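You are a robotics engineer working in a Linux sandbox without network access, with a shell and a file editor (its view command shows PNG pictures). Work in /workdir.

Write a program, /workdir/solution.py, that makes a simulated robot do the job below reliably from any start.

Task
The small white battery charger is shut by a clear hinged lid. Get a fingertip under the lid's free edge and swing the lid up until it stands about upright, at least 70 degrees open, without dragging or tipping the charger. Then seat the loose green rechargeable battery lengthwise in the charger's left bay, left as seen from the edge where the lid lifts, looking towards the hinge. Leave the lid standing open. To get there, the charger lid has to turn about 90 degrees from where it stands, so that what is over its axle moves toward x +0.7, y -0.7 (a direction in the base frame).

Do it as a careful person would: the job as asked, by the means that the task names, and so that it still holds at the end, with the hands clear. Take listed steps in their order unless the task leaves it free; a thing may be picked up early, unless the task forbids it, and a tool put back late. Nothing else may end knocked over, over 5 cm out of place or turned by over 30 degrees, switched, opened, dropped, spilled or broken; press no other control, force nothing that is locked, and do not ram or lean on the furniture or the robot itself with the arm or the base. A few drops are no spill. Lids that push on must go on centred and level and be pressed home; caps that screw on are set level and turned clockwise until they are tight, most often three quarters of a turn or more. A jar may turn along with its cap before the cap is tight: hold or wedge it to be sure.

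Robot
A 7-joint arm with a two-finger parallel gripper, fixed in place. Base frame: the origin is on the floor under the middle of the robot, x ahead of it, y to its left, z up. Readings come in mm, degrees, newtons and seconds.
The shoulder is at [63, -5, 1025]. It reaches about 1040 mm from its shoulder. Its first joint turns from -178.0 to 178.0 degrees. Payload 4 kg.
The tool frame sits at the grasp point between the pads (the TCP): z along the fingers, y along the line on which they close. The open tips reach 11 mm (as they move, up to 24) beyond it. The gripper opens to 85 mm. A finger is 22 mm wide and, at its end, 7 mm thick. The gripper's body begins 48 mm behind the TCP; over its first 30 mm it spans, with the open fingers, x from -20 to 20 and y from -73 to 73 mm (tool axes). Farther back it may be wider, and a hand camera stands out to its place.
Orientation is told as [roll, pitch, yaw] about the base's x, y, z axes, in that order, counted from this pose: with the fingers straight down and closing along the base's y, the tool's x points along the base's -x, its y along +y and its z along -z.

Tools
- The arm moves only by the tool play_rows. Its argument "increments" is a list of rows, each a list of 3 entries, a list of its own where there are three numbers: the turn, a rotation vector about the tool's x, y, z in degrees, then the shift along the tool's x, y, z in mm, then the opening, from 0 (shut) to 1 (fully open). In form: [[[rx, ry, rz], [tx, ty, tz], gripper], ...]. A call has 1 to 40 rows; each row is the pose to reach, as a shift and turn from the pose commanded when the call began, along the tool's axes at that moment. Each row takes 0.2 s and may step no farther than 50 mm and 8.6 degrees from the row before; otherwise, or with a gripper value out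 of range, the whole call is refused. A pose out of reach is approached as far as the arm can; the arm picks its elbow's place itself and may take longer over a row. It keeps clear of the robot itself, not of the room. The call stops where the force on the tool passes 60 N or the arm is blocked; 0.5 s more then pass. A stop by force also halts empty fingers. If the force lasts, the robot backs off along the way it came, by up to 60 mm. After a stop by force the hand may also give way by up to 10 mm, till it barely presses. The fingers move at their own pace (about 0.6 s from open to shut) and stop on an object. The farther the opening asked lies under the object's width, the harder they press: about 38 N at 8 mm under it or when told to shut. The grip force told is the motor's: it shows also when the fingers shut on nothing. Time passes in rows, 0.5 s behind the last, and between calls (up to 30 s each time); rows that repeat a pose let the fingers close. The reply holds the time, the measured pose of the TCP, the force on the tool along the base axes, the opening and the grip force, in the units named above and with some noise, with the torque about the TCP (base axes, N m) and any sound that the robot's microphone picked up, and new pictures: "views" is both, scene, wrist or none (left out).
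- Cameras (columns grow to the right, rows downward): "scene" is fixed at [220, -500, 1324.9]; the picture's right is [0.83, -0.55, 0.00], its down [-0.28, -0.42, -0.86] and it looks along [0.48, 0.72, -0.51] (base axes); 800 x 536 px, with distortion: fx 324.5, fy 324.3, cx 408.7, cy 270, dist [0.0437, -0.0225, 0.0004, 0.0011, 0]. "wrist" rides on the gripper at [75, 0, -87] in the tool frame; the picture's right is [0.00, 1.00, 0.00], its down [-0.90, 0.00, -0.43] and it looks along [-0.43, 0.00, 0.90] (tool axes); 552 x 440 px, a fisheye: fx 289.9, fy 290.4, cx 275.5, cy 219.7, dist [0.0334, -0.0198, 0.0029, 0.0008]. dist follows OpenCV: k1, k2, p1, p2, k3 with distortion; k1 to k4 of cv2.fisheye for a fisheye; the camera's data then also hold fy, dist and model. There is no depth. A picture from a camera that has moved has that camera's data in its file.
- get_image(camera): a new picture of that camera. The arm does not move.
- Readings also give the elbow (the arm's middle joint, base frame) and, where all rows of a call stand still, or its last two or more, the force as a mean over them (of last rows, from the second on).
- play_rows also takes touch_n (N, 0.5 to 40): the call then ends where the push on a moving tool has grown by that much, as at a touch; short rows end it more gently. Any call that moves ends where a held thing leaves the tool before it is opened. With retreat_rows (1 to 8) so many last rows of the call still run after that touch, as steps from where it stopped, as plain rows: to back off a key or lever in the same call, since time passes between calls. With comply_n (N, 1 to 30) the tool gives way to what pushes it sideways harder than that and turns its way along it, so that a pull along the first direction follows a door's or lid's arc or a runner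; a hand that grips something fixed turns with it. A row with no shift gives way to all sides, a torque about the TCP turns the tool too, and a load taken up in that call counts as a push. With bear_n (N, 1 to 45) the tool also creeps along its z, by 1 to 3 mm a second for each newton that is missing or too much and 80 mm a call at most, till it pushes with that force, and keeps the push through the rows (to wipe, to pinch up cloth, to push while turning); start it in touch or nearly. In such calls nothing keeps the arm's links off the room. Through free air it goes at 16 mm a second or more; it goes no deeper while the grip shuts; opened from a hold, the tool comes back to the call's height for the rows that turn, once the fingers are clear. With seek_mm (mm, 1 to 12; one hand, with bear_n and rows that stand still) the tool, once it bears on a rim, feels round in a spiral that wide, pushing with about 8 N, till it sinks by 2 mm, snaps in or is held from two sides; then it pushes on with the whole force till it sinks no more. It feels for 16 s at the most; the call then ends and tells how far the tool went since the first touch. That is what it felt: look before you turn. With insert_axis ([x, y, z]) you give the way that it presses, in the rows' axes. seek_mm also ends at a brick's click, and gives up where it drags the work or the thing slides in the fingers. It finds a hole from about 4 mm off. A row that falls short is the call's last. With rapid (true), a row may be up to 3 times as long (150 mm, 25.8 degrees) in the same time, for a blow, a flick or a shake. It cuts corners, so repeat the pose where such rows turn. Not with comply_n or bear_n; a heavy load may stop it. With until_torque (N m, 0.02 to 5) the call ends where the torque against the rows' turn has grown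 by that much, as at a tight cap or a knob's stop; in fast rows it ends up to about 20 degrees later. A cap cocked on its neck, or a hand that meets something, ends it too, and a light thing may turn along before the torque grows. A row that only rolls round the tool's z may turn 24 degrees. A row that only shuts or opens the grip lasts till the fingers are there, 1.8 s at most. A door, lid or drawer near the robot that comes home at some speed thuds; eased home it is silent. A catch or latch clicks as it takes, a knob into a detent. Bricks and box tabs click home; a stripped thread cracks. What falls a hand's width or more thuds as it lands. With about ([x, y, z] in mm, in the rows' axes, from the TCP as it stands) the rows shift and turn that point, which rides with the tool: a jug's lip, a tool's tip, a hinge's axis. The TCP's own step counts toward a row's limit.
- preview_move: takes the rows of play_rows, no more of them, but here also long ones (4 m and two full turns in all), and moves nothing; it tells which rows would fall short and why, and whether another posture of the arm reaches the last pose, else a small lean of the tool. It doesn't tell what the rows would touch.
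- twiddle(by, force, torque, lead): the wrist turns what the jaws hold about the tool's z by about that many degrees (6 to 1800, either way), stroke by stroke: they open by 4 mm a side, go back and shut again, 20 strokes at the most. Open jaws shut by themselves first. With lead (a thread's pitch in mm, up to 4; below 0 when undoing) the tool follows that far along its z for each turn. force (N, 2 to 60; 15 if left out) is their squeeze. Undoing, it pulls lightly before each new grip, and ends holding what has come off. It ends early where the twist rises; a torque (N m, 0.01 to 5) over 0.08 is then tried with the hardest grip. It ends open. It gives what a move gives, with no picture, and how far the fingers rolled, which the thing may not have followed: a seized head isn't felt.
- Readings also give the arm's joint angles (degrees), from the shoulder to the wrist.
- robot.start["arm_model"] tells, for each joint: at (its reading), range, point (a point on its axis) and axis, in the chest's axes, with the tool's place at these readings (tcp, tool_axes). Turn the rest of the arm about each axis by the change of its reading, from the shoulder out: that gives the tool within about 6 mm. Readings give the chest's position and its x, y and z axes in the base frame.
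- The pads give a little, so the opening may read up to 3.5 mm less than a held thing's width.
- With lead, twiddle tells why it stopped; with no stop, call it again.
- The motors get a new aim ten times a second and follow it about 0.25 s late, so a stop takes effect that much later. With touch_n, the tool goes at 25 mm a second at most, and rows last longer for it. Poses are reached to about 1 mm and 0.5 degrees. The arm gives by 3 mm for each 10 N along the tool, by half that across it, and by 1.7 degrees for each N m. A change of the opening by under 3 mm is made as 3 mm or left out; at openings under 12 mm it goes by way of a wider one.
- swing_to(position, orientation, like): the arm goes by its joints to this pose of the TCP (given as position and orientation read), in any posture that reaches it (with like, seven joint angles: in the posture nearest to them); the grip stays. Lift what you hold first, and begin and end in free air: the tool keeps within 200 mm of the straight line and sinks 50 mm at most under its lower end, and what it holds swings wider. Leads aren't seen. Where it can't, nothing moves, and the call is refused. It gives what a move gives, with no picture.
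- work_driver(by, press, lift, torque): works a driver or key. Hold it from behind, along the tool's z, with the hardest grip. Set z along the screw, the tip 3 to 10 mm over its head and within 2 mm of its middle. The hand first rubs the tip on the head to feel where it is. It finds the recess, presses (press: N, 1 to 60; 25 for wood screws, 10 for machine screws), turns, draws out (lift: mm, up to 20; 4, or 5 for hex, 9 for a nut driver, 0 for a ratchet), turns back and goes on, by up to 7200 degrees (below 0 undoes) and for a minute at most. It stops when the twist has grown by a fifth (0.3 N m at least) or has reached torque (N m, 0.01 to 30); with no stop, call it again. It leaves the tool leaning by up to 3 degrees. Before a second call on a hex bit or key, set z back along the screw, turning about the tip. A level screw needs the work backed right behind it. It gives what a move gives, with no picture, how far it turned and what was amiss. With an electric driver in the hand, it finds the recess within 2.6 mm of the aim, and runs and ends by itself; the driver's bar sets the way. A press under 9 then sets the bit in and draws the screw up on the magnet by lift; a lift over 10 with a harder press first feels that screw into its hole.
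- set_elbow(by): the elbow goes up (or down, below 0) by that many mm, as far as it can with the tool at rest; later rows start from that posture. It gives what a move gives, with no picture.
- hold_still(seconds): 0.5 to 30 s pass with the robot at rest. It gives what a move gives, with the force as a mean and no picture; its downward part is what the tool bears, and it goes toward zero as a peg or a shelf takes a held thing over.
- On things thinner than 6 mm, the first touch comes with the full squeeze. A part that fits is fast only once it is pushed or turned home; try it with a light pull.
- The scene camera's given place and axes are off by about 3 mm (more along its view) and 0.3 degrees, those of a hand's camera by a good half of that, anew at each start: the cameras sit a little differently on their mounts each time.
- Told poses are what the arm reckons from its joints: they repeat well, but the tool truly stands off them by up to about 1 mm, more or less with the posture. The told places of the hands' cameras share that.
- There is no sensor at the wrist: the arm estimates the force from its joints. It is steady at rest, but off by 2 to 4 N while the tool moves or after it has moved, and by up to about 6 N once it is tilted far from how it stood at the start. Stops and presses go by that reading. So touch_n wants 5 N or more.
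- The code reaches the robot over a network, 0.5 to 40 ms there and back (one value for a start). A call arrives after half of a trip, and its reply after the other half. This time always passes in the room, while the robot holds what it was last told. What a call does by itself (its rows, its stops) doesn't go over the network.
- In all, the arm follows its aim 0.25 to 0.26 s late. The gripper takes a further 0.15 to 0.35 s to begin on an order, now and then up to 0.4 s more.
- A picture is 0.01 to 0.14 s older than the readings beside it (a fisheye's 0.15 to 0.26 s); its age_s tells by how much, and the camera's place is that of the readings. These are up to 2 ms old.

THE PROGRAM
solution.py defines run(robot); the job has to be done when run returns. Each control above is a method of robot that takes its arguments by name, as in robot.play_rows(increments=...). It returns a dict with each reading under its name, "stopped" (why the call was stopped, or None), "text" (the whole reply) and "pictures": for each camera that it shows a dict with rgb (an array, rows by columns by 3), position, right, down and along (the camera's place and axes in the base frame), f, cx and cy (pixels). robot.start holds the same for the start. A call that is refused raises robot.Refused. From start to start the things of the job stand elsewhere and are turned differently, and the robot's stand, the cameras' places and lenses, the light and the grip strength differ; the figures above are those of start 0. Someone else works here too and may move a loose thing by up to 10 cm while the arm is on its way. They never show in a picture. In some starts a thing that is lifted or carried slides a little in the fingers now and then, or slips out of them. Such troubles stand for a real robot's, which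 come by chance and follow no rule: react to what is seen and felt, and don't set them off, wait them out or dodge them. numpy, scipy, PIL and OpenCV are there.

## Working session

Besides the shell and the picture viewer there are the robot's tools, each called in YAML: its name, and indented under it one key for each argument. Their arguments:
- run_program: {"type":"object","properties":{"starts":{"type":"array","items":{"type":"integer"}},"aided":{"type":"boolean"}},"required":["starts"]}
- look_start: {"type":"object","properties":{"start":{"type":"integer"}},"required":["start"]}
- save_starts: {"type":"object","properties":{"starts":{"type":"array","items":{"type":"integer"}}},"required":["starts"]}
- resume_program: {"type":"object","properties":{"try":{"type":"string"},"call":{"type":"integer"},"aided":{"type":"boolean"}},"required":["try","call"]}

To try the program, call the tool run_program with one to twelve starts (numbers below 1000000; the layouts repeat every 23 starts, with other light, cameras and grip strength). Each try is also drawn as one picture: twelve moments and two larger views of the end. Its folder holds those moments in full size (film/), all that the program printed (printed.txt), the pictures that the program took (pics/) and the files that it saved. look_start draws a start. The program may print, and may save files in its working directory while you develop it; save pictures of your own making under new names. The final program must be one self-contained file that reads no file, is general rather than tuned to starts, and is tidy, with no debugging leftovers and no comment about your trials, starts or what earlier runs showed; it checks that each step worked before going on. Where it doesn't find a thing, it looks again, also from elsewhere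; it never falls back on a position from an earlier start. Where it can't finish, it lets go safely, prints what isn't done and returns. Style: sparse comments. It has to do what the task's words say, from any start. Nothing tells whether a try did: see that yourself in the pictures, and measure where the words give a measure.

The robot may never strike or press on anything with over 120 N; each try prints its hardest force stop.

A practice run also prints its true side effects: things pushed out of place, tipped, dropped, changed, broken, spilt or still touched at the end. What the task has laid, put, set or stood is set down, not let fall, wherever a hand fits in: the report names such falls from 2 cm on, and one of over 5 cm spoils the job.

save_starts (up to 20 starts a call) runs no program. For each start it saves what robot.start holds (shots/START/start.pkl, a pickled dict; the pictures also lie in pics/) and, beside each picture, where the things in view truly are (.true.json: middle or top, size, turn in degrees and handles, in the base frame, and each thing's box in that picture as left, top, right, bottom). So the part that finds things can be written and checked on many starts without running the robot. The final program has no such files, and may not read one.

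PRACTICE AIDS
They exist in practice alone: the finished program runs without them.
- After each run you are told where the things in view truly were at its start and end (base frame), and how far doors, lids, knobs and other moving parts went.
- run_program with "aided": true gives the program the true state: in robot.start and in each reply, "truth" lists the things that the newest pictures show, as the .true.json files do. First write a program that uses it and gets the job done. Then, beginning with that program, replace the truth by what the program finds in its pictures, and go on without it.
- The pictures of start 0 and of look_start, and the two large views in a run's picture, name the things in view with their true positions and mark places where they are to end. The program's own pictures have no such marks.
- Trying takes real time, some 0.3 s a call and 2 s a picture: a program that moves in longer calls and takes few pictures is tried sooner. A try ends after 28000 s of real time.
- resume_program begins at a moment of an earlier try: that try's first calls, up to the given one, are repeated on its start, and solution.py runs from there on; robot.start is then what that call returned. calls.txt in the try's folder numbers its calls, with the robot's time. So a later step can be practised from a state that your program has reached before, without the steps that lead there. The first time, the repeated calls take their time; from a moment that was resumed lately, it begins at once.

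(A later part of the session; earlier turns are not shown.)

run_program:
  starts: [100,102,103,105,106,109,111,114,117,119,120,122]
  aided: true

```text
start 100: the program ran to its end; ended at 51 s after 25 calls; force stops 0; side effects: none; picture: runs/010_start100/film.png
truly, at the start (base frame, mm): charger lid middle [650.0, -162.0, 772.0], turned to -0.0 degrees (shut 0.0, open 105.0); rechargeable battery middle [512.0, 49.0, 747.0], turned -111.0 degrees; first charger bay top [663.0, -150.0, 754.0], turned -135.0 degrees; long socket rail switch middle [570.0, -273.0, 784.0], turned to 12.0 degrees (shut -12.0, open 12.0); battery charger middle [647.0, -159.0, 754.0], turned -135.0 degrees; charger cord middle [658.0, -281.0, 793.0]; charger plug middle [624.0, -327.0, 791.0], turned -135.0 degrees; soldering iron middle [806.0, -226.0, 776.0], turned -45.0 degrees; alkaline battery middle [779.0, -6.0, 751.0], turned -45.0 degrees; alkaline battery middle [802.0, 8.0, 751.0], turned -45.0 degrees; iron cord middle [819.0, -147.0, 748.0]; fan plug middle [689.0, -392.0, 791.0], turned -135.0 degrees; iron rest middle [807.0, -227.0, 761.0], turned -135.0 degrees; blue battery tray middle [817.0, 32.0, 751.0], turned -135.0 degrees; fan switch middle [763.0, -319.0, 755.0], turned to -12.0 degrees (shut -12.0, open 12.0); fan cord middle [738.0, -392.0, 811.0]
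truly, at the end (base frame, mm): charger lid middle [650.0, -162.0, 772.0], turned to -0.0 degrees (shut 0.0, open 105.0); rechargeable battery middle [511.0, -10.0, 747.0], turned -111.0 degrees; first charger bay top [663.0, -150.0, 754.0], turned -135.0 degrees; battery charger middle [647.0, -159.0, 754.0], turned -135.0 degrees; alkaline battery middle [779.0, -6.0, 751.0], turned -45.0 degrees; alkaline battery middle [802.0, 8.0, 751.0], turned -45.0 degrees; long socket rail switch middle [570.0, -273.0, 784.0], turned to 12.0 degrees (shut -12.0, open 12.0); blue battery tray middle [817.0, 32.0, 751.0], turned -135.0 degrees; charger cord middle [658.0, -281.0, 793.0]; soldering iron middle [806.0, -226.0, 776.0], turned -45.0 degrees; iron cord middle [819.0, -147.0, 748.0]; charger plug middle [624.0, -327.0, 791.0], turned -135.0 degrees
truly, parts that move: charger lid turns from 0 (shut) to 105 (open) degrees: -0 at the start, -0 to -0 on the way, -0 at the end; long socket rail switch turns from -12 (shut) to 12 (open) degrees: 12 at the start, 12 to 12 on the way, 12 at the end; fan switch turns from -12 (shut) to 12 (open) degrees: -12 at the start, -12 to -12 on the way, -12 at the end; test wheel turns from 0 (shut) to 360 (open) degrees: -0 at the start, -0 to -0 on the way, -0 at the end; fan rotor turns from 0 (shut) to 360 (open) degrees: -0 at the start, -0 to -0 on the way, -0 at the end; sprung charger contact slides from 0 (shut) to 3 (open) mm: -0 at the start, -0 to -0 on the way, -0 at the end

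start 102: the program ran to its end; ended at 51 s after 25 calls; force stops 0; side effects: none; picture: runs/010_start102/film.png
truly, at the start (base frame, mm): charger lid middle [721.0, -91.0, 772.0], turned to -0.0 degrees (shut 0.0, open 105.0); rechargeable battery middle [681.0, 94.0, 747.0], turned 37.0 degrees; first charger bay top [734.0, -79.0, 754.0], turned -135.0 degrees; long socket rail switch middle [641.0, -203.0, 784.0], turned to 12.0 degrees (shut -12.0, open 12.0); charger plug middle [694.0, -256.0, 791.0], turned -135.0 degrees; charger cord middle [729.0, -210.0, 793.0]; fan plug middle [759.0, -321.0, 791.0], turned -135.0 degrees; battery charger middle [718.0, -88.0, 754.0], turned -135.0 degrees
truly, at the end (base frame, mm): charger lid middle [721.0, -91.0, 772.0], turned to -0.0 degrees (shut 0.0, open 105.0); rechargeable battery middle [681.0, 94.0, 747.0], turned 37.0 degrees; first charger bay top [734.0, -79.0, 754.0], turned -135.0 degrees; alkaline battery middle [849.0, 65.0, 751.0], turned -45.0 degrees; battery charger middle [718.0, -88.0, 754.0], turned -135.0 degrees; alkaline battery middle [873.0, 79.0, 751.0], turned -45.0 degrees; blue battery tray middle [887.0, 103.0, 751.0], turned -135.0 degrees; iron cord middle [890.0, -76.0, 748.0]; soldering iron middle [877.0, -155.0, 776.0], turned -45.0 degrees; long socket rail switch middle [641.0, -203.0, 784.0], turned to 12.0 degrees (shut -12.0, open 12.0); charger cord middle [729.0, -210.0, 793.0]; practice board middle [969.0, -35.0, 744.0], turned -127.0 degrees; iron rest middle [878.0, -156.0, 761.0], turned -135.0 degrees; charger plug middle [694.0, -256.0, 791.0], turned -135.0 degrees; test wheel middle [1046.0, 49.0, 790.0], turned to -0.0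 degrees (shut 0.0, open 360.0); fan switch middle [833.0, -248.0, 755.0], turned to -12.0 degrees (shut -12.0, open 12.0)
truly, parts that move: charger lid turns from 0 (shut) to 105 (open) degrees: -0 at the start, -0 to -0 on the way, -0 at the end; long socket rail switch turns from -12 (shut) to 12 (open) degrees: 12 at the start, 12 to 12 on the way, 12 at the end; fan switch turns from -12 (shut) to 12 (open) degrees: -12 at the start, -12 to -12 on the way, -12 at the end; fan rotor turns from 0 (shut) to 360 (open) degrees: -0 at the start, -0 to -0 on the way, -0 at the end; sprung charger contact slides from 0 (shut) to 3 (open) mm: -0 at the start, -0 to -0 on the way, -0 at the end; test wheel turns from 0 (shut) to 360 (open) degrees: -0 at the start, -0 to -0 on the way, -0 at the end

start 103: the program ran to its end; ended at 40 s after 25 calls; force stops 0; side effects: none; picture: runs/010_start103/film.png
truly, at the start (base frame, mm): charger lid middle [685.0, -56.0, 772.0], turned to -0.0 degrees (shut 0.0, open 105.0); rechargeable battery middle [694.0, 141.0, 747.0], turned -120.0 degrees; first charger bay top [699.0, -44.0, 754.0], turned -135.0 degrees; long socket rail switch middle [606.0, -167.0, 784.0], turned to 12.0 degrees (shut -12.0, open 12.0); battery charger middle [682.0, -53.0, 754.0], turned -135.0 degrees; charger cord middle [694.0, -174.0, 793.0]; charger plug middle [659.0, -220.0, 791.0], turned -135.0 degrees
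truly, at the end (base frame, mm): charger lid middle [685.0, -56.0, 772.0], turned to -0.0 degrees (shut 0.0, open 105.0); rechargeable battery middle [694.0, 141.0, 747.0], turned -120.0 degrees; first charger bay top [699.0, -44.0, 754.0], turned -135.0 degrees; alkaline battery middle [814.0, 100.0, 751.0], turned -45.0 degrees; alkaline battery middle [837.0, 115.0, 751.0], turned -45.0 degrees; blue battery tray middle [852.0, 138.0, 751.0], turned -135.0 degrees; battery charger middle [682.0, -53.0, 754.0], turned -135.0 degrees; iron cord middle [854.0, -41.0, 748.0]; soldering iron middle [841.0, -120.0, 776.0], turned -45.0 degrees; practice board middle [933.0, 0.0, 744.0], turned -127.0 degrees; charger cord middle [694.0, -174.0, 793.0]; test wheel middle [1010.0, 84.0, 790.0], turned to -0.0 degrees (shut 0.0, open 360.0); long socket rail switch middle [606.0, -167.0, 784.0], turned to 12.0 degrees (shut -12.0, open 12.0); iron rest middle [843.0, -121.0, 761.0], turned -135.0 degrees; battery tester middle [997.0, 255.0, 753.0], turned -135.0 degrees; charger plug middle [659.0, -220.0, 791.0], turned -135.0 degrees
truly, parts that move: charger lid turns from 0 (shut) to 105 (open) degrees: -0 at the start, -0 to -0 on the way, -0 at the end; long socket rail switch turns from -12 (shut) to 12 (open) degrees: 12 at the start, 12 to 12 on the way, 12 at the end; fan rotor turns from 0 (shut) to 360 (open) degrees: -0 at the start, -0 to -0 on the way, -0 at the end; fan switch turns from -12 (shut) to 12 (open) degrees: -12 at the start, -12 to -12 on the way, -12 at the end; sprung charger contact slides from 0 (shut) to 3 (open) mm: -0 at the start, -0 to -0 on the way, -0 at the end; test wheel turns from 0 (shut) to 360 (open) degrees: -0 at the start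, -0 to -0 on the way, -0 at the end

start 105: the program ran to its end; ended at 51 s after 25 calls; force stops 0; side effects: none; picture: runs/010_start105/film.png
truly, at the start (base frame, mm): charger lid middle [650.0, -91.0, 772.0], turned to -0.0 degrees (shut 0.0, open 105.0); rechargeable battery middle [558.0, 159.0, 747.0], turned -104.0 degrees; first charger bay top [663.0, -79.0, 754.0], turned -135.0 degrees; long socket rail switch middle [570.0, -203.0, 784.0], turned to 12.0 degrees (shut -12.0, open 12.0); charger plug middle [624.0, -256.0, 791.0], turned -135.0 degrees; charger cord middle [658.0, -210.0, 793.0]; fan plug middle [689.0, -321.0, 791.0], turned -135.0 degrees; fan cord middle [738.0, -321.0, 811.0]; battery charger middle [647.0, -88.0, 754.0], turned -135.0 degrees; station plug middle [754.0, -386.0, 791.0], turned -135.0 degrees; fan rotor middle [796.0, -275.0, 820.0], turned to -0.0 degrees (shut 0.0, open 360.0); fan switch middle [763.0, -248.0, 755.0], turned to -12.0 degrees (shut -12.0, open 12.0); fume fan middle [796.0, -278.0, 805.0], turned -170.0 degrees; soldering iron middle [806.0, -155.0, 776.0], turned -45.0 degrees
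truly, at the end (base frame, mm): charger lid middle [650.0, -91.0, 772.0], turned to -0.0 degrees (shut 0.0, open 105.0); rechargeable battery middle [558.0, 159.0, 747.0], turned -104.0 degrees; first charger bay top [663.0, -79.0, 754.0], turned -135.0 degrees; alkaline battery middle [779.0, 64.0, 751.0], turned -45.0 degrees; alkaline battery middle [802.0, 79.0, 751.0], turned -45.0 degrees; battery charger middle [647.0, -88.0, 754.0], turned -135.0 degrees; blue battery tray middle [817.0, 103.0, 751.0], turned -135.0 degrees; long socket rail switch middle [570.0, -203.0, 784.0], turned to 12.0 degrees (shut -12.0, open 12.0); iron cord middle [819.0, -77.0, 748.0]; soldering iron middle [806.0, -155.0, 776.0], turned -45.0 degrees; charger cord middle [658.0, -210.0, 793.0]; practice board middle [898.0, -35.0, 744.0], turned -127.0 degrees; charger plug middle [624.0, -256.0, 791.0], turned -135.0 degrees; iron rest middle [807.0, -157.0, 761.0], turned -135.0 degrees
truly, parts that move: charger lid turns from 0 (shut) to 105 (open) degrees: -0 at the start, -0 to -0 on the way, -0 at the end; long socket rail switch turns from -12 (shut) to 12 (open) degrees: 12 at the start, 12 to 12 on the way, 12 at the end; fan rotor turns from 0 (shut) to 360 (open) degrees: -0 at the start, -0 to -0 on the way, -0 at the end; fan switch turns from -12 (shut) to 12 (open) degrees: -12 at the start, -12 to -12 on the way, -12 at the end; sprung charger contact slides from 0 (shut) to 3 (open) mm: -0 at the start, -0 to -0 on the way, -0 at the end; test wheel turns from 0 (shut) to 360 (open) degrees: -0 at the start, -0 to -0 on the way, -0 at the end; tester plunger slides from 0 (shut) to 8 (open) mm: -0 at the start, -0 to -0 on the way, -0 at the end

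start 106: the program ran to its end; ended at 39 s after 25 calls; force stops 0; side effects: none; picture: runs/010_start106/film.png
truly, at the start (base frame, mm): charger lid middle [685.0, -56.0, 772.0], turned to -0.0 degrees (shut 0.0, open 105.0); rechargeable battery middle [612.0, 230.0, 747.0], turned -111.0 degrees; first charger bay top [699.0, -44.0, 754.0], turned -135.0 degrees
truly, at the end (base frame, mm): charger lid middle [685.0, -56.0, 772.0], turned to -0.0 degrees (shut 0.0, open 105.0); rechargeable battery middle [633.0, 134.0, 747.0], turned 137.0 degrees; first charger bay top [699.0, -44.0, 754.0], turned -135.0 degrees; alkaline battery middle [814.0, 100.0, 751.0], turned -45.0 degrees; alkaline battery middle [837.0, 115.0, 751.0], turned -45.0 degrees; blue battery tray middle [852.0, 138.0, 751.0], turned -135.0 degrees; battery charger middle [682.0, -53.0, 754.0], turned -135.0 degrees; iron cord middle [854.0, -41.0, 748.0]; soldering iron middle [841.0, -120.0, 776.0], turned -45.0 degrees; long socket rail switch middle [606.0, -167.0, 784.0], turned to 12.0 degrees (shut -12.0, open 12.0); battery tester middle [997.0, 255.0, 753.0], turned -135.0 degrees; charger cord middle [694.0, -174.0, 793.0]; practice board middle [933.0, 0.0, 744.0], turned -127.0 degrees; sponge middle [919.0, 495.0, 756.0]
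truly, parts that move: charger lid turns from 0 (shut) to 105 (open) degrees: -0 at the start, -0 to -0 on the way, -0 at the end; long socket rail switch turns from -12 (shut) to 12 (open) degrees: 12 at the start, 12 to 12 on the way, 12 at the end; fan rotor turns from 0 (shut) to 360 (open) degrees: -0 at the start, -0 to -0 on the way, -0 at the end; fan switch turns from -12 (shut) to 12 (open) degrees: -12 at the start, -12 to -12 on the way, -12 at the end; sprung charger contact slides from 0 (shut) to 3 (open) mm: -0 at the start, -0 to -0 on the way, -0 at the end; test wheel turns from 0 (shut) to 360 (open) degrees: -0 at the start, -0 to -0 on the way, -0 at the end; tester plunger slides from 0 (shut) to 8 (open) mm: -0 at the start, -0 to -0 on the way, -0 at the end

start 109: the program ran to its end; ended at 40 s after 25 calls; force stops 0; side effects: none; picture: runs/010_start109/film.png
truly, at the start (base frame, mm): charger lid middle [650.0, -91.0, 772.0], turned to -0.0 degrees (shut 0.0, open 105.0); rechargeable battery middle [536.0, 154.0, 747.0], turned -161.0 degrees; first charger bay top [663.0, -79.0, 754.0], turned -135.0 degrees; battery charger middle [647.0, -88.0, 754.0], turned -135.0 degrees; long socket rail switch middle [570.0, -203.0, 784.0], turned to 12.0 degrees (shut -12.0, open 12.0); alkaline battery middle [779.0, 65.0, 751.0], turned -45.0 degrees; charger cord middle [658.0, -210.0, 793.0]; alkaline battery middle [802.0, 79.0, 751.0], turned -45.0 degrees; charger plug middle [624.0, -256.0, 791.0], turned -135.0 degrees; blue battery tray middle [817.0, 103.0, 751.0], turned -135.0 degrees; soldering iron middle [806.0, -155.0, 776.0], turned -45.0 degrees; iron cord middle [819.0, -76.0, 748.0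]; iron rest middle [807.0, -156.0, 761.0], turned -135.0 degrees; fan switch middle [763.0, -248.0, 755.0], turned to -12.0 degrees (shut -12.0, open 12.0); practice board middle [898.0, -35.0, 744.0], turned -127.0 degrees; fan plug middle [689.0, -321.0, 791.0], turned -135.0 degrees
truly, at the end (base frame, mm): charger lid middle [650.0, -91.0, 772.0], turned to -0.0 degrees (shut 0.0, open 105.0); rechargeable battery middle [536.0, 154.0, 747.0], turned -161.0 degrees; first charger bay top [663.0, -79.0, 754.0], turned -135.0 degrees; alkaline battery middle [779.0, 65.0, 751.0], turned -45.0 degrees; battery charger middle [647.0, -88.0, 754.0], turned -135.0 degrees; alkaline battery middle [802.0, 79.0, 751.0], turned -45.0 degrees; blue battery tray middle [817.0, 103.0, 751.0], turned -135.0 degrees; long socket rail switch middle [570.0, -203.0, 784.0], turned to 12.0 degrees (shut -12.0, open 12.0); charger cord middle [658.0, -210.0, 793.0]; iron cord middle [819.0, -76.0, 748.0]; soldering iron middle [806.0, -155.0, 776.0], turned -45.0 degrees; charger plug middle [624.0, -256.0, 791.0], turned -135.0 degrees
truly, parts that move: charger lid turns from 0 (shut) to 105 (open) degrees: -0 at the start, -0 to -0 on the way, -0 at the end; long socket rail switch turns from -12 (shut) to 12 (open) degrees: 12 at the start, 12 to 12 on the way, 12 at the end; fan switch turns from -12 (shut) to 12 (open) degrees: -12 at the start, -12 to -12 on the way, -12 at the end; fan rotor turns from 0 (shut) to 360 (open) degrees: -0 at the start, -0 to -0 on the way, -0 at the end; sprung charger contact slides from 0 (shut) to 3 (open) mm: -0 at the start, -0 to -0 on the way, -0 at the end

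start 111: the program ran to its end; ended at 40 s after 25 calls; force stops 0; side effects: none; picture: runs/010_start111/film.png
truly, at the start (base frame, mm): charger lid middle [721.0, -91.0, 772.0], turned to -0.0 degrees (shut 0.0, open 105.0); rechargeable battery middle [761.0, 51.0, 747.0], turned -174.0 degrees; first charger bay top [734.0, -79.0, 754.0], turned -135.0 degrees
truly, at the end (base frame, mm): charger lid middle [721.0, -91.0, 772.0], turned to -0.0 degrees (shut 0.0, open 105.0); rechargeable battery middle [761.0, 51.0, 747.0], turned -174.0 degrees; first charger bay top [734.0, -79.0, 754.0], turned -135.0 degrees; alkaline battery middle [849.0, 64.0, 751.0], turned -45.0 degrees; alkaline battery middle [873.0, 79.0, 751.0], turned -45.0 degrees; blue battery tray middle [887.0, 103.0, 751.0], turned -135.0 degrees; battery charger middle [718.0, -88.0, 754.0], turned -135.0 degrees; iron cord middle [890.0, -77.0, 748.0]; soldering iron middle [877.0, -155.0, 776.0], turned -45.0 degrees; practice board middle [969.0, -35.0, 744.0], turned -127.0 degrees; charger cord middle [729.0, -210.0, 793.0]; iron rest middle [878.0, -157.0, 761.0], turned -135.0 degrees; long socket rail switch middle [641.0, -203.0, 784.0], turned to 12.0 degrees (shut -12.0, open 12.0); test wheel middle [1046.0, 49.0, 790.0], turned to -0.0 degrees (shut 0.0, open 360.0); charger plug middle [694.0, -256.0, 791.0], turned -135.0 degrees; fan switch middle [833.0, -248.0, 755.0], turned to -12.0 degrees (shut -12.0, open 12.0)
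truly, parts that move: charger lid turns from 0 (shut) to 105 (open) degrees: -0 at the start, -0 to -0 on the way, -0 at the end; long socket rail switch turns from -12 (shut) to 12 (open) degrees: 12 at the start, 12 to 12 on the way, 12 at the end; fan switch turns from -12 (shut) to 12 (open) degrees: -12 at the start, -12 to -12 on the way, -12 at the end; fan rotor turns from 0 (shut) to 360 (open) degrees: -0 at the start, -0 to -0 on the way, -0 at the end; sprung charger contact slides from 0 (shut) to 3 (open) mm: -0 at the start, -0 to -0 on the way, -0 at the end; test wheel turns from 0 (shut) to 360 (open) degrees: -0 at the start, -0 to -0 on the way, -0 at the end

start 114: the program ran to its end; ended at 51 s after 25 calls; force stops 0; side effects: none; picture: runs/010_start114/film.png
truly, at the start (base frame, mm): charger lid middle [615.0, -127.0, 772.0], turned to -0.0 degrees (shut 0.0, open 105.0); rechargeable battery middle [457.0, 110.0, 747.0], turned -151.0 degrees; first charger bay top [628.0, -114.0, 754.0], turned -135.0 degrees; battery charger middle [612.0, -124.0, 754.0], turned -135.0 degrees; long socket rail switch middle [535.0, -238.0, 784.0], turned to 12.0 degrees (shut -12.0, open 12.0); charger cord middle [623.0, -245.0, 793.0]; charger plug middle [588.0, -291.0, 791.0], turned -135.0 degrees; soldering iron middle [771.0, -190.0, 776.0], turned -45.0 degrees; alkaline battery middle [743.0, 29.0, 751.0], turned -45.0 degrees; iron cord middle [784.0, -112.0, 748.0]; alkaline battery middle [766.0, 44.0, 751.0], turned -45.0 degrees; iron rest middle [772.0, -192.0, 761.0], turned -135.0 degrees; fan plug middle [653.0, -356.0, 791.0], turned -135.0 degrees; fan rotor middle [761.0, -310.0, 820.0], turned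 to -0.0 degrees (shut 0.0, open 360.0); fan switch middle [727.0, -283.0, 755.0], turned to -12.0 degrees (shut -12.0, open 12.0); fan cord middle [703.0, -357.0, 811.0]
truly, at the end (base frame, mm): charger lid middle [615.0, -127.0, 772.0], turned to -0.0 degrees (shut 0.0, open 105.0); rechargeable battery middle [457.0, 110.0, 747.0], turned -151.0 degrees; first charger bay top [628.0, -114.0, 754.0], turned -135.0 degrees; battery charger middle [612.0, -124.0, 754.0], turned -135.0 degrees; alkaline battery middle [743.0, 29.0, 751.0], turned -45.0 degrees; alkaline battery middle [766.0, 44.0, 751.0], turned -45.0 degrees; blue battery tray middle [781.0, 67.0, 751.0], turned -135.0 degrees; charger cord middle [623.0, -245.0, 793.0]; iron cord middle [784.0, -112.0, 748.0]; soldering iron middle [771.0, -190.0, 776.0], turned -45.0 degrees; charger plug middle [588.0, -291.0, 791.0], turned -135.0 degrees
truly, parts that move: charger lid turns from 0 (shut) to 105 (open) degrees: -0 at the start, -0 to -0 on the way, -0 at the end; long socket rail switch turns from -12 (shut) to 12 (open) degrees: 12 at the start, 12 to 12 on the way, 12 at the end; fan rotor turns from 0 (shut) to 360 (open) degrees: -0 at the start, -0 to -0 on the way, -0 at the end; fan switch turns from -12 (shut) to 12 (open) degrees: -12 at the start, -12 to -12 on the way, -12 at the end; test wheel turns from 0 (shut) to 360 (open) degrees: -0 at the start, -0 to -0 on the way, -0 at the end; sprung charger contact slides from 0 (shut) to 3 (open) mm: -0 at the start, -0 to -0 on the way, -0 at the end

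start 117: the program ran to its end; ended at 39 s after 25 calls; force stops 0; side effects: none; picture: runs/010_start117/film.png
truly, at the start (base frame, mm): charger lid middle [721.0, -91.0, 772.0], turned to -0.0 degrees (shut 0.0, open 105.0); rechargeable battery middle [737.0, 45.0, 747.0], turned 43.0 degrees; first charger bay top [734.0, -79.0, 754.0], turned -135.0 degrees
truly, at the end (base frame, mm): charger lid middle [721.0, -91.0, 772.0], turned to -0.0 degrees (shut 0.0, open 105.0); rechargeable battery middle [737.0, 45.0, 747.0], turned 43.0 degrees; first charger bay top [734.0, -79.0, 754.0], turned -135.0 degrees; alkaline battery middle [849.0, 65.0, 751.0], turned -45.0 degrees; battery charger middle [718.0, -88.0, 754.0], turned -135.0 degrees; alkaline battery middle [873.0, 79.0, 751.0], turned -45.0 degrees; blue battery tray middle [887.0, 103.0, 751.0], turned -135.0 degrees; soldering iron middle [877.0, -155.0, 776.0], turned -45.0 degrees; iron cord middle [890.0, -76.0, 748.0]; charger cord middle [729.0, -210.0, 793.0]; long socket rail switch middle [641.0, -203.0, 784.0], turned to 12.0 degrees (shut -12.0, open 12.0); iron rest middle [878.0, -156.0, 761.0], turned -135.0 degrees; practice board middle [969.0, -35.0, 744.0], turned -127.0 degrees; charger plug middle [694.0, -256.0, 791.0], turned -135.0 degrees; test wheel middle [1046.0, 49.0, 790.0], turned to -0.0 degrees (shut 0.0, open 360.0); fan switch middle [833.0, -248.0, 755.0], turned to -12.0 degrees (shut -12.0, open 12.0)
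truly, parts that move: charger lid turns from 0 (shut) to 105 (open) degrees: -0 at the start, -0 to -0 on the way, -0 at the end; long socket rail switch turns from -12 (shut) to 12 (open) degrees: 12 at the start, 12 to 12 on the way, 12 at the end; fan switch turns from -12 (shut) to 12 (open) degrees: -12 at the start, -12 to -12 on the way, -12 at the end; fan rotor turns from 0 (shut) to 360 (open) degrees: -0 at the start, -0 to -0 on the way, -0 at the end; sprung charger contact slides from 0 (shut) to 3 (open) mm: -0 at the start, -0 to -0 on the way, -0 at the end; test wheel turns from 0 (shut) to 360 (open) degrees: -0 at the start, -0 to -0 on the way, -0 at the end

start 119: the program ran to its end; ended at 51 s after 25 calls; force stops 0; side effects: none; picture: runs/010_start119/film.png
truly, at the start (base frame, mm): charger lid middle [650.0, -162.0, 772.0], turned to -0.0 degrees (shut 0.0, open 105.0); rechargeable battery middle [518.0, 5.0, 747.0], turned -49.0 degrees; first charger bay top [663.0, -150.0, 754.0], turned -135.0 degrees; long socket rail switch middle [570.0, -273.0, 784.0], turned to 12.0 degrees (shut -12.0, open 12.0); charger plug middle [624.0, -327.0, 791.0], turned -135.0 degrees; charger cord middle [658.0, -281.0, 793.0]
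truly, at the end (base frame, mm): charger lid middle [650.0, -162.0, 772.0], turned to -0.0 degrees (shut 0.0, open 105.0); rechargeable battery middle [518.0, 5.0, 747.0], turned -49.0 degrees; first charger bay top [663.0, -150.0, 754.0], turned -135.0 degrees; battery charger middle [647.0, -159.0, 754.0], turned -135.0 degrees; alkaline battery middle [779.0, -6.0, 751.0], turned -45.0 degrees; alkaline battery middle [802.0, 8.0, 751.0], turned -45.0 degrees; charger cord middle [658.0, -281.0, 793.0]; blue battery tray middle [817.0, 32.0, 751.0], turned -135.0 degrees; charger plug middle [624.0, -327.0, 791.0], turned -135.0 degrees; soldering iron middle [806.0, -226.0, 776.0], turned -45.0 degrees; iron cord middle [819.0, -147.0, 748.0]; iron rest middle [807.0, -227.0, 761.0], turned -135.0 degrees; practice board middle [898.0, -106.0, 744.0], turned -127.0 degrees
truly, parts that move: charger lid turns from 0 (shut) to 105 (open) degrees: -0 at the start, -0 to -0 on the way, -0 at the end; long socket rail switch turns from -12 (shut) to 12 (open) degrees: 12 at the start, 12 to 12 on the way, 12 at the end; test wheel turns from 0 (shut) to 360 (open) degrees: -0 at the start, -0 to -0 on the way, -0 at the end; fan rotor turns from 0 (shut) to 360 (open) degrees: -0 at the start, -0 to -0 on the way, -0 at the end; fan switch turns from -12 (shut) to 12 (open) degrees: -12 at the start, -12 to -12 on the way, -12 at the end; sprung charger contact slides from 0 (shut) to 3 (open) mm: -0 at the start, -0 to -0 on the way, -0 at the end

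start 120: the program ran to its end; ended at 40 s after 25 calls; force stops 0; side effects: none; picture: runs/010_start120/film.png
truly, at the start (base frame, mm): charger lid middle [685.0, -127.0, 772.0], turned to -0.0 degrees (shut 0.0, open 105.0); rechargeable battery middle [701.0, 4.0, 747.0], turned -105.0 degrees; first charger bay top [699.0, -114.0, 754.0], turned -135.0 degrees; long socket rail switch middle [606.0, -238.0, 784.0], turned to 12.0 degrees (shut -12.0, open 12.0); battery charger middle [682.0, -124.0, 754.0], turned -135.0 degrees; charger cord middle [694.0, -245.0, 793.0]
truly, at the end (base frame, mm): charger lid middle [685.0, -127.0, 772.0], turned to -0.0 degrees (shut 0.0, open 105.0); rechargeable battery middle [701.0, 4.0, 747.0], turned -105.0 degrees; first charger bay top [699.0, -114.0, 754.0], turned -135.0 degrees; alkaline battery middle [814.0, 29.0, 751.0], turned -45.0 degrees; battery charger middle [682.0, -124.0, 754.0], turned -135.0 degrees; alkaline battery middle [837.0, 44.0, 751.0], turned -45.0 degrees; blue battery tray middle [852.0, 67.0, 751.0], turned -135.0 degrees; soldering iron middle [841.0, -190.0, 776.0], turned -45.0 degrees; iron cord middle [854.0, -112.0, 748.0]; charger cord middle [694.0, -245.0, 793.0]; long socket rail switch middle [606.0, -238.0, 784.0], turned to 12.0 degrees (shut -12.0, open 12.0); iron rest middle [843.0, -192.0, 761.0], turned -135.0 degrees; practice board middle [933.0, -71.0, 744.0], turned -127.0 degrees; charger plug middle [659.0, -291.0, 791.0], turned -135.0 degrees; test wheel middle [1010.0, 14.0, 790.0], turned to -0.0 degrees (shut 0.0, open 360.0); fan switch middle [798.0, -283.0, 755.0], turned to -12.0 degrees (shut -12.0, open 12.0)
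truly, parts that move: charger lid turns from 0 (shut) to 105 (open) degrees: -0 at the start, -0 to -0 on the way, -0 at the end; long socket rail switch turns from -12 (shut) to 12 (open) degrees: 12 at the start, 12 to 12 on the way, 12 at the end; fan rotor turns from 0 (shut) to 360 (open) degrees: -0 at the start, -0 to -0 on the way, -0 at the end; fan switch turns from -12 (shut) to 12 (open) degrees: -12 at the start, -12 to -12 on the way, -12 at the end; sprung charger contact slides from 0 (shut) to 3 (open) mm: -0 at the start, -0 to -0 on the way, -0 at the end; test wheel turns from 0 (shut) to 360 (open) degrees: -0 at the start, -0 to -0 on the way, -0 at the end

start 122: the program ran to its end; ended at 51 s after 25 calls; force stops 0; side effects: none; picture: runs/010_start122/film.png
truly, at the start (base frame, mm): charger lid middle [685.0, -127.0, 772.0], turned to -0.0 degrees (shut 0.0, open 105.0); rechargeable battery middle [583.0, 57.0, 747.0], turned 64.0 degrees; first charger bay top [699.0, -114.0, 754.0], turned -135.0 degrees; long socket rail switch middle [606.0, -238.0, 784.0], turned to 12.0 degrees (shut -12.0, open 12.0); battery charger middle [682.0, -124.0, 754.0], turned -135.0 degrees; charger cord middle [694.0, -245.0, 793.0]; charger plug middle [659.0, -291.0, 791.0], turned -135.0 degrees; soldering iron middle [841.0, -190.0, 776.0], turned -45.0 degrees; alkaline battery middle [814.0, 29.0, 751.0], turned -45.0 degrees; fan plug middle [724.0, -356.0, 791.0], turned -135.0 degrees; alkaline battery middle [837.0, 44.0, 751.0], turned -45.0 degrees; iron cord middle [854.0, -112.0, 748.0]; fan cord middle [774.0, -357.0, 811.0]; iron rest middle [843.0, -192.0, 761.0], turned -135.0 degrees; fan rotor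 middle [831.0, -310.0, 820.0], turned to -0.0 degrees (shut 0.0, open 360.0); fan switch middle [798.0, -283.0, 755.0], turned to -12.0 degrees (shut -12.0, open 12.0)
truly, at the end (base frame, mm): charger lid middle [685.0, -127.0, 772.0], turned to -0.0 degrees (shut 0.0, open 105.0); rechargeable battery middle [583.0, 57.0, 747.0], turned 64.0 degrees; first charger bay top [699.0, -114.0, 754.0], turned -135.0 degrees; battery charger middle [682.0, -124.0, 754.0], turned -135.0 degrees; alkaline battery middle [814.0, 29.0, 751.0], turned -45.0 degrees; alkaline battery middle [837.0, 44.0, 751.0], turned -45.0 degrees; blue battery tray middle [852.0, 67.0, 751.0], turned -135.0 degrees; long socket rail switch middle [606.0, -238.0, 784.0], turned to 12.0 degrees (shut -12.0, open 12.0); charger cord middle [694.0, -245.0, 793.0]; soldering iron middle [841.0, -190.0, 776.0], turned -45.0 degrees; iron cord middle [854.0, -112.0, 748.0]; charger plug middle [659.0, -291.0, 791.0], turned -135.0 degrees; iron rest middle [843.0, -192.0, 761.0], turned -135.0 degrees; practice board middle [933.0, -71.0, 744.0], turned -127.0 degrees; fan switch middle [798.0, -283.0, 755.0], turned to -12.0 degrees (shut -12.0, open 12.0)
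truly, parts that move: charger lid turns from 0 (shut) to 105 (open) degrees: -0 at the start, -0 to -0 on the way, -0 at the end; long socket rail switch turns from -12 (shut) to 12 (open) degrees: 12 at the start, 12 to 12 on the way, 12 at the end; fan rotor turns from 0 (shut) to 360 (open) degrees: -0 at the start, -0 to -0 on the way, -0 at the end; fan switch turns from -12 (shut) to 12 (open) degrees: -12 at the start, -12 to -12 on the way, -12 at the end; sprung charger contact slides from 0 (shut) to 3 (open) mm: -0 at the start, -0 to -0 on the way, -0 at the end; test wheel turns from 0 (shut) to 360 (open) degrees: -0 at the start, -0 to -0 on the way, -0 at the end
```

```bash
cd /workdir; ls; cat base.py; echo ------; cat cam.py; echo ------; cat solution.py; echo -----; cat show.py; ls runs
```

```text
base.py
cam.py
m.png
m2.png
m_scene.png
pics
runs
shots
show.py
solution.py
start0
tab.py
import numpy as np, cv2, pickle
np.set_printoptions(suppress=True,linewidth=200)
from scipy.spatial.transform import Rotation as Rot
R0=np.diag([-1.,1.,-1.])
Z=np.array([0,0,1.])
def rot_of(o): return Rot.from_euler('xyz',o,degrees=True).as_matrix()@R0
def ori_of(R): return Rot.from_matrix(R@R0).as_euler('xyz',degrees=True)
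def tool_rot(yaw,pitch=0,roll=0): return rot_of([roll,pitch,yaw])
class Arm:
    def __init__(s,robot):
        s.r=robot; s.take(robot.start); s.g=min(1,s.last['width']/85); s.shots=[]
    def take(s,rep):
        s.last=rep; s.p=np.array(s.last['position'],float); s.R=rot_of(s.last['orientation'])
    def path(s,poses,step=40,ang=8,views='none',hold=2,**kw):
        rows=[];p,R,g=s.p,s.R,s.g
        for P,Q,G in poses:
            P=np.array(P,float); G=g if G is None else G; Q=R if Q is None else Q
            rv=Rot.from_matrix(R.T@Q).as_rotvec()
            n=int(max(1,np.ceil(np.linalg.norm(P-p)/step),np.ceil(np.degrees(np.linalg.norm(rv))/ang)))
            for i in range(1,n+1):
                rows.append((p+(P-p)*i/n,R@Rot.from_rotvec(rv*i/n).as_matrix(),G))
            p,R,g=P,Q,G
        rows+=[rows[-1]]*hold
        while rows:
            ch,rows=rows[:40],rows[40:]
            inc=[[np.degrees(Rot.from_matrix(s.R.T@Q).as_rotvec()).tolist(),(s.R.T@(P-s.p)).tolist(),float(G)] for P,Q,G in ch]
            s.take(s.r.play_rows(increments=inc,views=views if not rows else 'none',**kw)); s.g=ch[-1][2]
            if s.last.get('heard'): print('HEARD',s.last['heard'])
            if s.last['stopped']:
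                print('STOP',s.last['stopped']); break
        return s.last
    def go(s,P,Q=None,G=None,**kw): return s.path([(P,Q,G)],**kw)
    def fine(s,P,Q,G=None,**kw):
        s.go(P,Q,G,**kw); s.go(P,Q,G)
    def shot(s,cam='wrist'):
        r=s.r.get_image(camera=cam); r['pose']=(s.p,s.R,s.last['width']); s.shots.append(r); print('shot',len(s.shots)-1,s.p,[(t['name'][-7:],t.get('now',t.get('yaw')),t.get('centre'),t.get('tilt')) for t in r.get('truth',[]) if t['name'] in('charger lid','battery charger','rechargeable battery')],'F',s.last['contact_force'],'w',s.last['width']); return r
    def save(s): pickle.dump(s.shots,open('shots.pkl','wb'))
def thing(rep,name):
    for t in rep.get('truth',[]):
        if t['name']==name: return t
u=np.array([1,-1,0])/2**.5; v=np.array([1,1,0])/2**.5
import builtins
def print(*a,**k):
    with open('log.txt','a') as f: builtins.print(*a,file=f,**k)
------
import numpy as np, cv2
def project(pic,P):
    P=np.asarray(P,float); d=P-np.asarray(pic['position'])
    x,y,z=d@np.asarray(pic['right']),d@np.asarray(pic['down']),d@np.asarray(pic['along'])
    k=pic['dist']
    if pic['model']=='fisheye':
        r=np.hypot(x,y); t=np.arctan2(r,z); t2=t*t
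        s=t*(1+t2*(k[0]+t2*(k[1]+t2*(k[2]+t2*k[3]))))/np.maximum(r,1e-9)
        a,b=x*s,y*s
    else:
        x,y=x/z,y/z; r2=x*x+y*y; s=1+r2*(k[0]+r2*(k[1]+r2*k[4]))
        a=x*s+2*k[2]*x*y+k[3]*(r2+2*x*x); b=y*s+k[2]*(r2+2*y*y)+2*k[3]*x*y
    return np.stack([pic['cx']+pic['f']*a,pic['cy']+pic['fy']*b],-1)
def rays(pic,uv):
    uv=np.asarray(uv,np.float64).reshape(-1,1,2)
    K=np.array([[pic['f'],0,pic['cx']],[0,pic['fy'],pic['cy']],[0,0,1]])
    n=(cv2.fisheye.undistortPoints if pic['model']=='fisheye' else cv2.undistortPoints)(uv,K,np.asarray(pic['dist'],float)).reshape(-1,2)
    d=n[:,:1]*pic['right']+n[:,1:]*pic['down']+pic['along']
    return d/np.linalg.norm(d,axis=1,keepdims=True)
def ortho(pic,c,u,v,z,half=(60,60),res=8):
    a=np.arange(-half[0],half[0],1/res); b=np.arange(-half[1],half[1],1/res)
    A,B=np.meshgrid(a,b)
    P=np.array([c[0],c[1],z])+(-B)[...,None]*u+(-A)[...,None]*v
    m=project(pic,P).astype(np.float32)
    return cv2.remap(pic['rgb'],m[...,0],m[...,1],cv2.INTER_CUBIC)
def triang(obs):
    A=np.zeros((3,3));b=np.zeros(3)
    for pic,uv in obs:
        d=rays(pic,uv)[0];M=np.eye(3)-np.outer(d,d);A+=M;b+=M@pic['position']
    P=np.linalg.solve(A,b)
    return P,[np.round(project(p,P)-uv,1) for p,uv in obs]
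------
import numpy as np, cv2, pickle
np.set_printoptions(suppress=True,linewidth=200)
from scipy.spatial.transform import Rotation as Rot
R0=np.diag([-1.,1.,-1.])
Z=np.array([0,0,1.])
def rot_of(o): return Rot.from_euler('xyz',o,degrees=True).as_matrix()@R0
def ori_of(R): return Rot.from_matrix(R@R0).as_euler('xyz',degrees=True)
def tool_rot(yaw,pitch=0,roll=0): return rot_of([roll,pitch,yaw])
class Arm:
    def __init__(s,robot):
        s.r=robot; s.take(robot.start); s.g=min(1,s.last['width']/85); s.shots=[]
    def take(s,rep):
        s.last=rep; s.p=np.array(s.last['position'],float); s.R=rot_of(s.last['orientation'])
    def path(s,poses,step=40,ang=8,views='none',hold=2,**kw):
        rows=[];p,R,g=s.p,s.R,s.g
        for P,Q,G in poses:
            P=np.array(P,float); G=g if G is None else G; Q=R if Q is None else Q
            rv=Rot.from_matrix(R.T@Q).as_rotvec()
            n=int(max(1,np.ceil(np.linalg.norm(P-p)/step),np.ceil(np.degrees(np.linalg.norm(rv))/ang)))
            for i in range(1,n+1):
                rows.append((p+(P-p)*i/n,R@Rot.from_rotvec(rv*i/n).as_matrix(),G))
            p,R,g=P,Q,G
        rows+=[rows[-1]]*hold
        while rows:
            ch,rows=rows[:40],rows[40:]
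            inc=[[np.degrees(Rot.from_matrix(s.R.T@Q).as_rotvec()).tolist(),(s.R.T@(P-s.p)).tolist(),float(G)] for P,Q,G in ch]
            s.take(s.r.play_rows(increments=inc,views=views if not rows else 'none',**kw)); s.g=ch[-1][2]
            if s.last.get('heard'): print('HEARD',s.last['heard'])
            if s.last['stopped']:
                print('STOP',s.last['stopped']); break
        return s.last
    def go(s,P,Q=None,G=None,**kw): return s.path([(P,Q,G)],**kw)
    def fine(s,P,Q,G=None,**kw):
        s.go(P,Q,G,**kw); s.go(P,Q,G)
    def shot(s,cam='wrist'):
        r=s.r.get_image(camera=cam); r['pose']=(s.p,s.R,s.last['width']); s.shots.append(r); print('shot',len(s.shots)-1,s.p,[(t['name'][-7:],t.get('now',t.get('yaw')),t.get('centre'),t.get('tilt')) for t in r.get('truth',[]) if t['name'] in('charger lid','battery charger','rechargeable battery')],'F',s.last['contact_force'],'w',s.last['width']); return r
    def save(s): pickle.dump(s.shots,open('shots.pkl','wb'))
def thing(rep,name):
    for t in rep.get('truth',[]):
        if t['name']==name: return t
u=np.array([1,-1,0])/2**.5; v=np.array([1,1,0])/2**.5
import builtins
def print(*a,**k):
    with open('log.txt','a') as f: builtins.print(*a,file=f,**k)
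def wrap(a): return (a+180)%360-180
def yaw_of(R): return np.degrees(np.arctan2(-R[0,1],R[1,1]))
def az(p): return np.degrees(np.arctan2(p[1],p[0]-60))
def goyaw(a,P,yaw,G=None):
    y0=yaw_of(a.R); j7=a.last['joint angles'][6]
    q0=j7+wrap(180+y0-az(a.p)-j7); q1=wrap(180+yaw-az(P))
    d=q1-q0+az(P)-az(a.p); n=int(abs(d)//60)+1
    a.path([(a.p+(P-a.p)*i/n,tool_rot(y0+d*i/n),G) for i in range(1,n+1)],hold=3)
def run(robot):
    a=Arm(robot)
    lid=thing(robot.start,'charger lid')
    piv=np.array(lid['pivot']); c=piv-41*u; c[2]=0
    W=lambda U,V,z: c+U*u+V*v+z*Z
    r=robot.swing_to(position=[620,0,1000],orientation=[0,0,-45],like=[0,35,0,65,0,80,135]); a.take(r); a.take(robot.hold_still(seconds=0.5)); a.shot()
    goyaw(a,W(-30,0,835),-45,1); a.shot()
    goyaw(a,W(-30,0,835),-135,1); a.shot()
    th=np.radians(40)
    zt=np.sin(th)*u-np.cos(th)*Z; yt=np.cos(th)*u+np.sin(th)*Z
    R=np.column_stack([np.cross(yt,zt),yt,zt]); L0=np.array([0,-42.6,11]); L=R@L0
    a.go(W(-50,0,800)-L,R,1,hold=3); a.shot(); print(a.last['joint angles'])
    a.go(W(-40,0,772)-L,R,1,step=8,hold=3); a.shot()
    a.go(W(-60,0,810)-L,R,1)
    a.go(W(-100,0,880),tool_rot(-135),1)
    goyaw(a,W(-190,80,1000),-135); r=a.shot()
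    bat=thing(r,'rechargeable battery'); b=np.array(bat['centre'])
    ys=sorted([bat['yaw']+90*k for k in range(4)],key=lambda y:wrap(180+y-az(b)))
    goyaw(a,b+Z*130,ys[0])
    for y in ys:
        goyaw(a,b+Z*60,y,0.45); a.shot(); print(a.last['joint angles'],a.last['elbow'],wrap(yaw_of(a.R)-y))
    a.go(b+Z*200)
    a.save()
-----
import pickle,cv2,numpy as np,sys
S=pickle.load(open(f'{sys.argv[1]}/shots.pkl','rb'))
ims=[]
for i in map(int,sys.argv[2].split(',')):
    p=list(S[i]['pictures'].values())[0]; im=p['rgb'][:,:,::-1].copy()
    if im.shape[1]!=552:
        from cam import project
        x,y=project(p,S[i]['pose'][0]).astype(int); im=cv2.copyMakeBorder(im,200,200,200,200,0)
        im=cv2.resize(im[y+200-88:y+200+88,x+200-110:x+200+110],(552,440),interpolation=cv2.INTER_CUBIC)
    cv2.putText(im,str(i),(5,25),0,0.9,(0,255,255),2); ims.append(im)
while len(ims)%3: ims.append(ims[0]*0)
cv2.imwrite('m.png',np.vstack([np.hstack(ims[i:i+3]) for i in range(0,len(ims),3)]))
002_start1
004_start0
005_start21
006_start21
007_start21
008_start21
009_start21
010_start100
010_start102
010_start103
010_start105
010_start106
010_start109
010_start111
010_start114
010_start117
010_start119
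010_start120
010_start122
```

```bash
cd /workdir; python show.py runs/010_start100 0,1,2,3,4,5,6,7,8; cat runs/010_start100/log.txt | cut -c1-260
```

```text
shot 0 [ 620.1   -0.2 1000.1] [('ger lid', -0.0, [650.0, -162.0, 772.0], None), ('battery', -111.0, [512.0, 49.0, 747.0], 0), ('charger', -135.0, [647.0, -159.0, 754.0], 0)] F [0.7, 0.4, 0.4] w 85.2
shot 1 [ 626.8 -136.6  834.4] [('ger lid', -0.0, [650.0, -162.0, 772.0], None), ('battery', -111.0, [512.0, 49.0, 747.0], 0), ('charger', -135.0, [647.0, -159.0, 754.0], 0)] F [0.9, 0.5, 0.4] w 85.2
shot 2 [ 625.4 -138.2  835.1] [('ger lid', -0.0, [650.0, -162.0, 772.0], None), ('battery', -111.0, [512.0, 49.0, 747.0], 0), ('charger', -135.0, [647.0, -159.0, 754.0], 0)] F [0.0, 0.0, 0.1] w 85.2
shot 3 [ 629.9 -141.6  835.5] [('ger lid', -0.0, [650.0, -162.0, 772.0], None), ('battery', -111.0, [512.0, 49.0, 747.0], 0), ('charger', -135.0, [647.0, -159.0, 754.0], 0)] F [3.0, 0.6, -0.4] w 85.2
[27.3, 46.5, 42.0, 110.8, -15.0, 2.0, 56.7]
shot 4 [ 636.7 -149.3  808.2] [('ger lid', -0.0, [650.0, -162.0, 772.0], None), ('battery', -111.0, [512.0, 49.0, 747.0], 0), ('charger', -135.0, [647.0, -159.0, 754.0], 0)] F [2.4, 0.3, -1.2] w 85.2
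shot 5 [ 569.1   31.4 1000.2] [('ger lid', -0.0, [650.0, -162.0, 772.0], None), ('battery', -111.0, [512.0, 49.0, 747.0], 0), ('charger', -135.0, [647.0, -159.0, 754.0], 0)] F [0.7, 0.1, 0.1] w 85.2
shot 6 [512.2  48.  806.6] [('ger lid', -0.0, [650.0, -162.0, 772.0], None), ('battery', -111.0, [511.0, -10.0, 747.0], 84), ('charger', -135.0, [647.0, -159.0, 754.0], 0)] F [0.0, 1.9, 0.9] w 38.4
[42.1, 50.3, 59.5, 104.3, -51.2, 57.6, -72.1] [309.0, 212.9, 1289.0] -0.2013962577303232
shot 7 [512.2  49.5 807.2] [('ger lid', -0.0, [650.0, -162.0, 772.0], None), ('battery', -111.0, [511.0, -10.0, 747.0], 84), ('charger', -135.0, [647.0, -159.0, 754.0], 0)] F [0.9, 1.0, 0.0] w 38.4
[30.4, 41.5, 37.5, 104.3, -34.2, 46.1, 3.5] [306.1, 137.0, 1337.0] -0.09999999999999432
shot 8 [511.7  49.  807.5] [('ger lid', -0.0, [650.0, -162.0, 772.0], None), ('battery', -111.0, [511.0, -10.0, 747.0], 84), ('charger', -135.0, [647.0, -159.0, 754.0], 0)] F [0.0, 0.5, -0.5] w 38.4
[14.9, 37.3, 13.2, 104.0, -12.5, 39.8, 74.3] [308.8, 61.0, 1358.0] -0.0005236032947379954
shot 9 [512.1  49.2 806.9] [('ger lid', -0.0, [650.0, -162.0, 772.0], None), ('battery', -111.0, [511.0, -10.0, 747.0], 84), ('charger', -135.0, [647.0, -159.0, 754.0], 0)] F [0.2, 1.0, -0.3] w 38.4
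[-1.9, 38.2, -12.1, 102.9, 11.9, 40.1, 142.1] [319.0, -14.1, 1355.9] -0.10017453301381352
```

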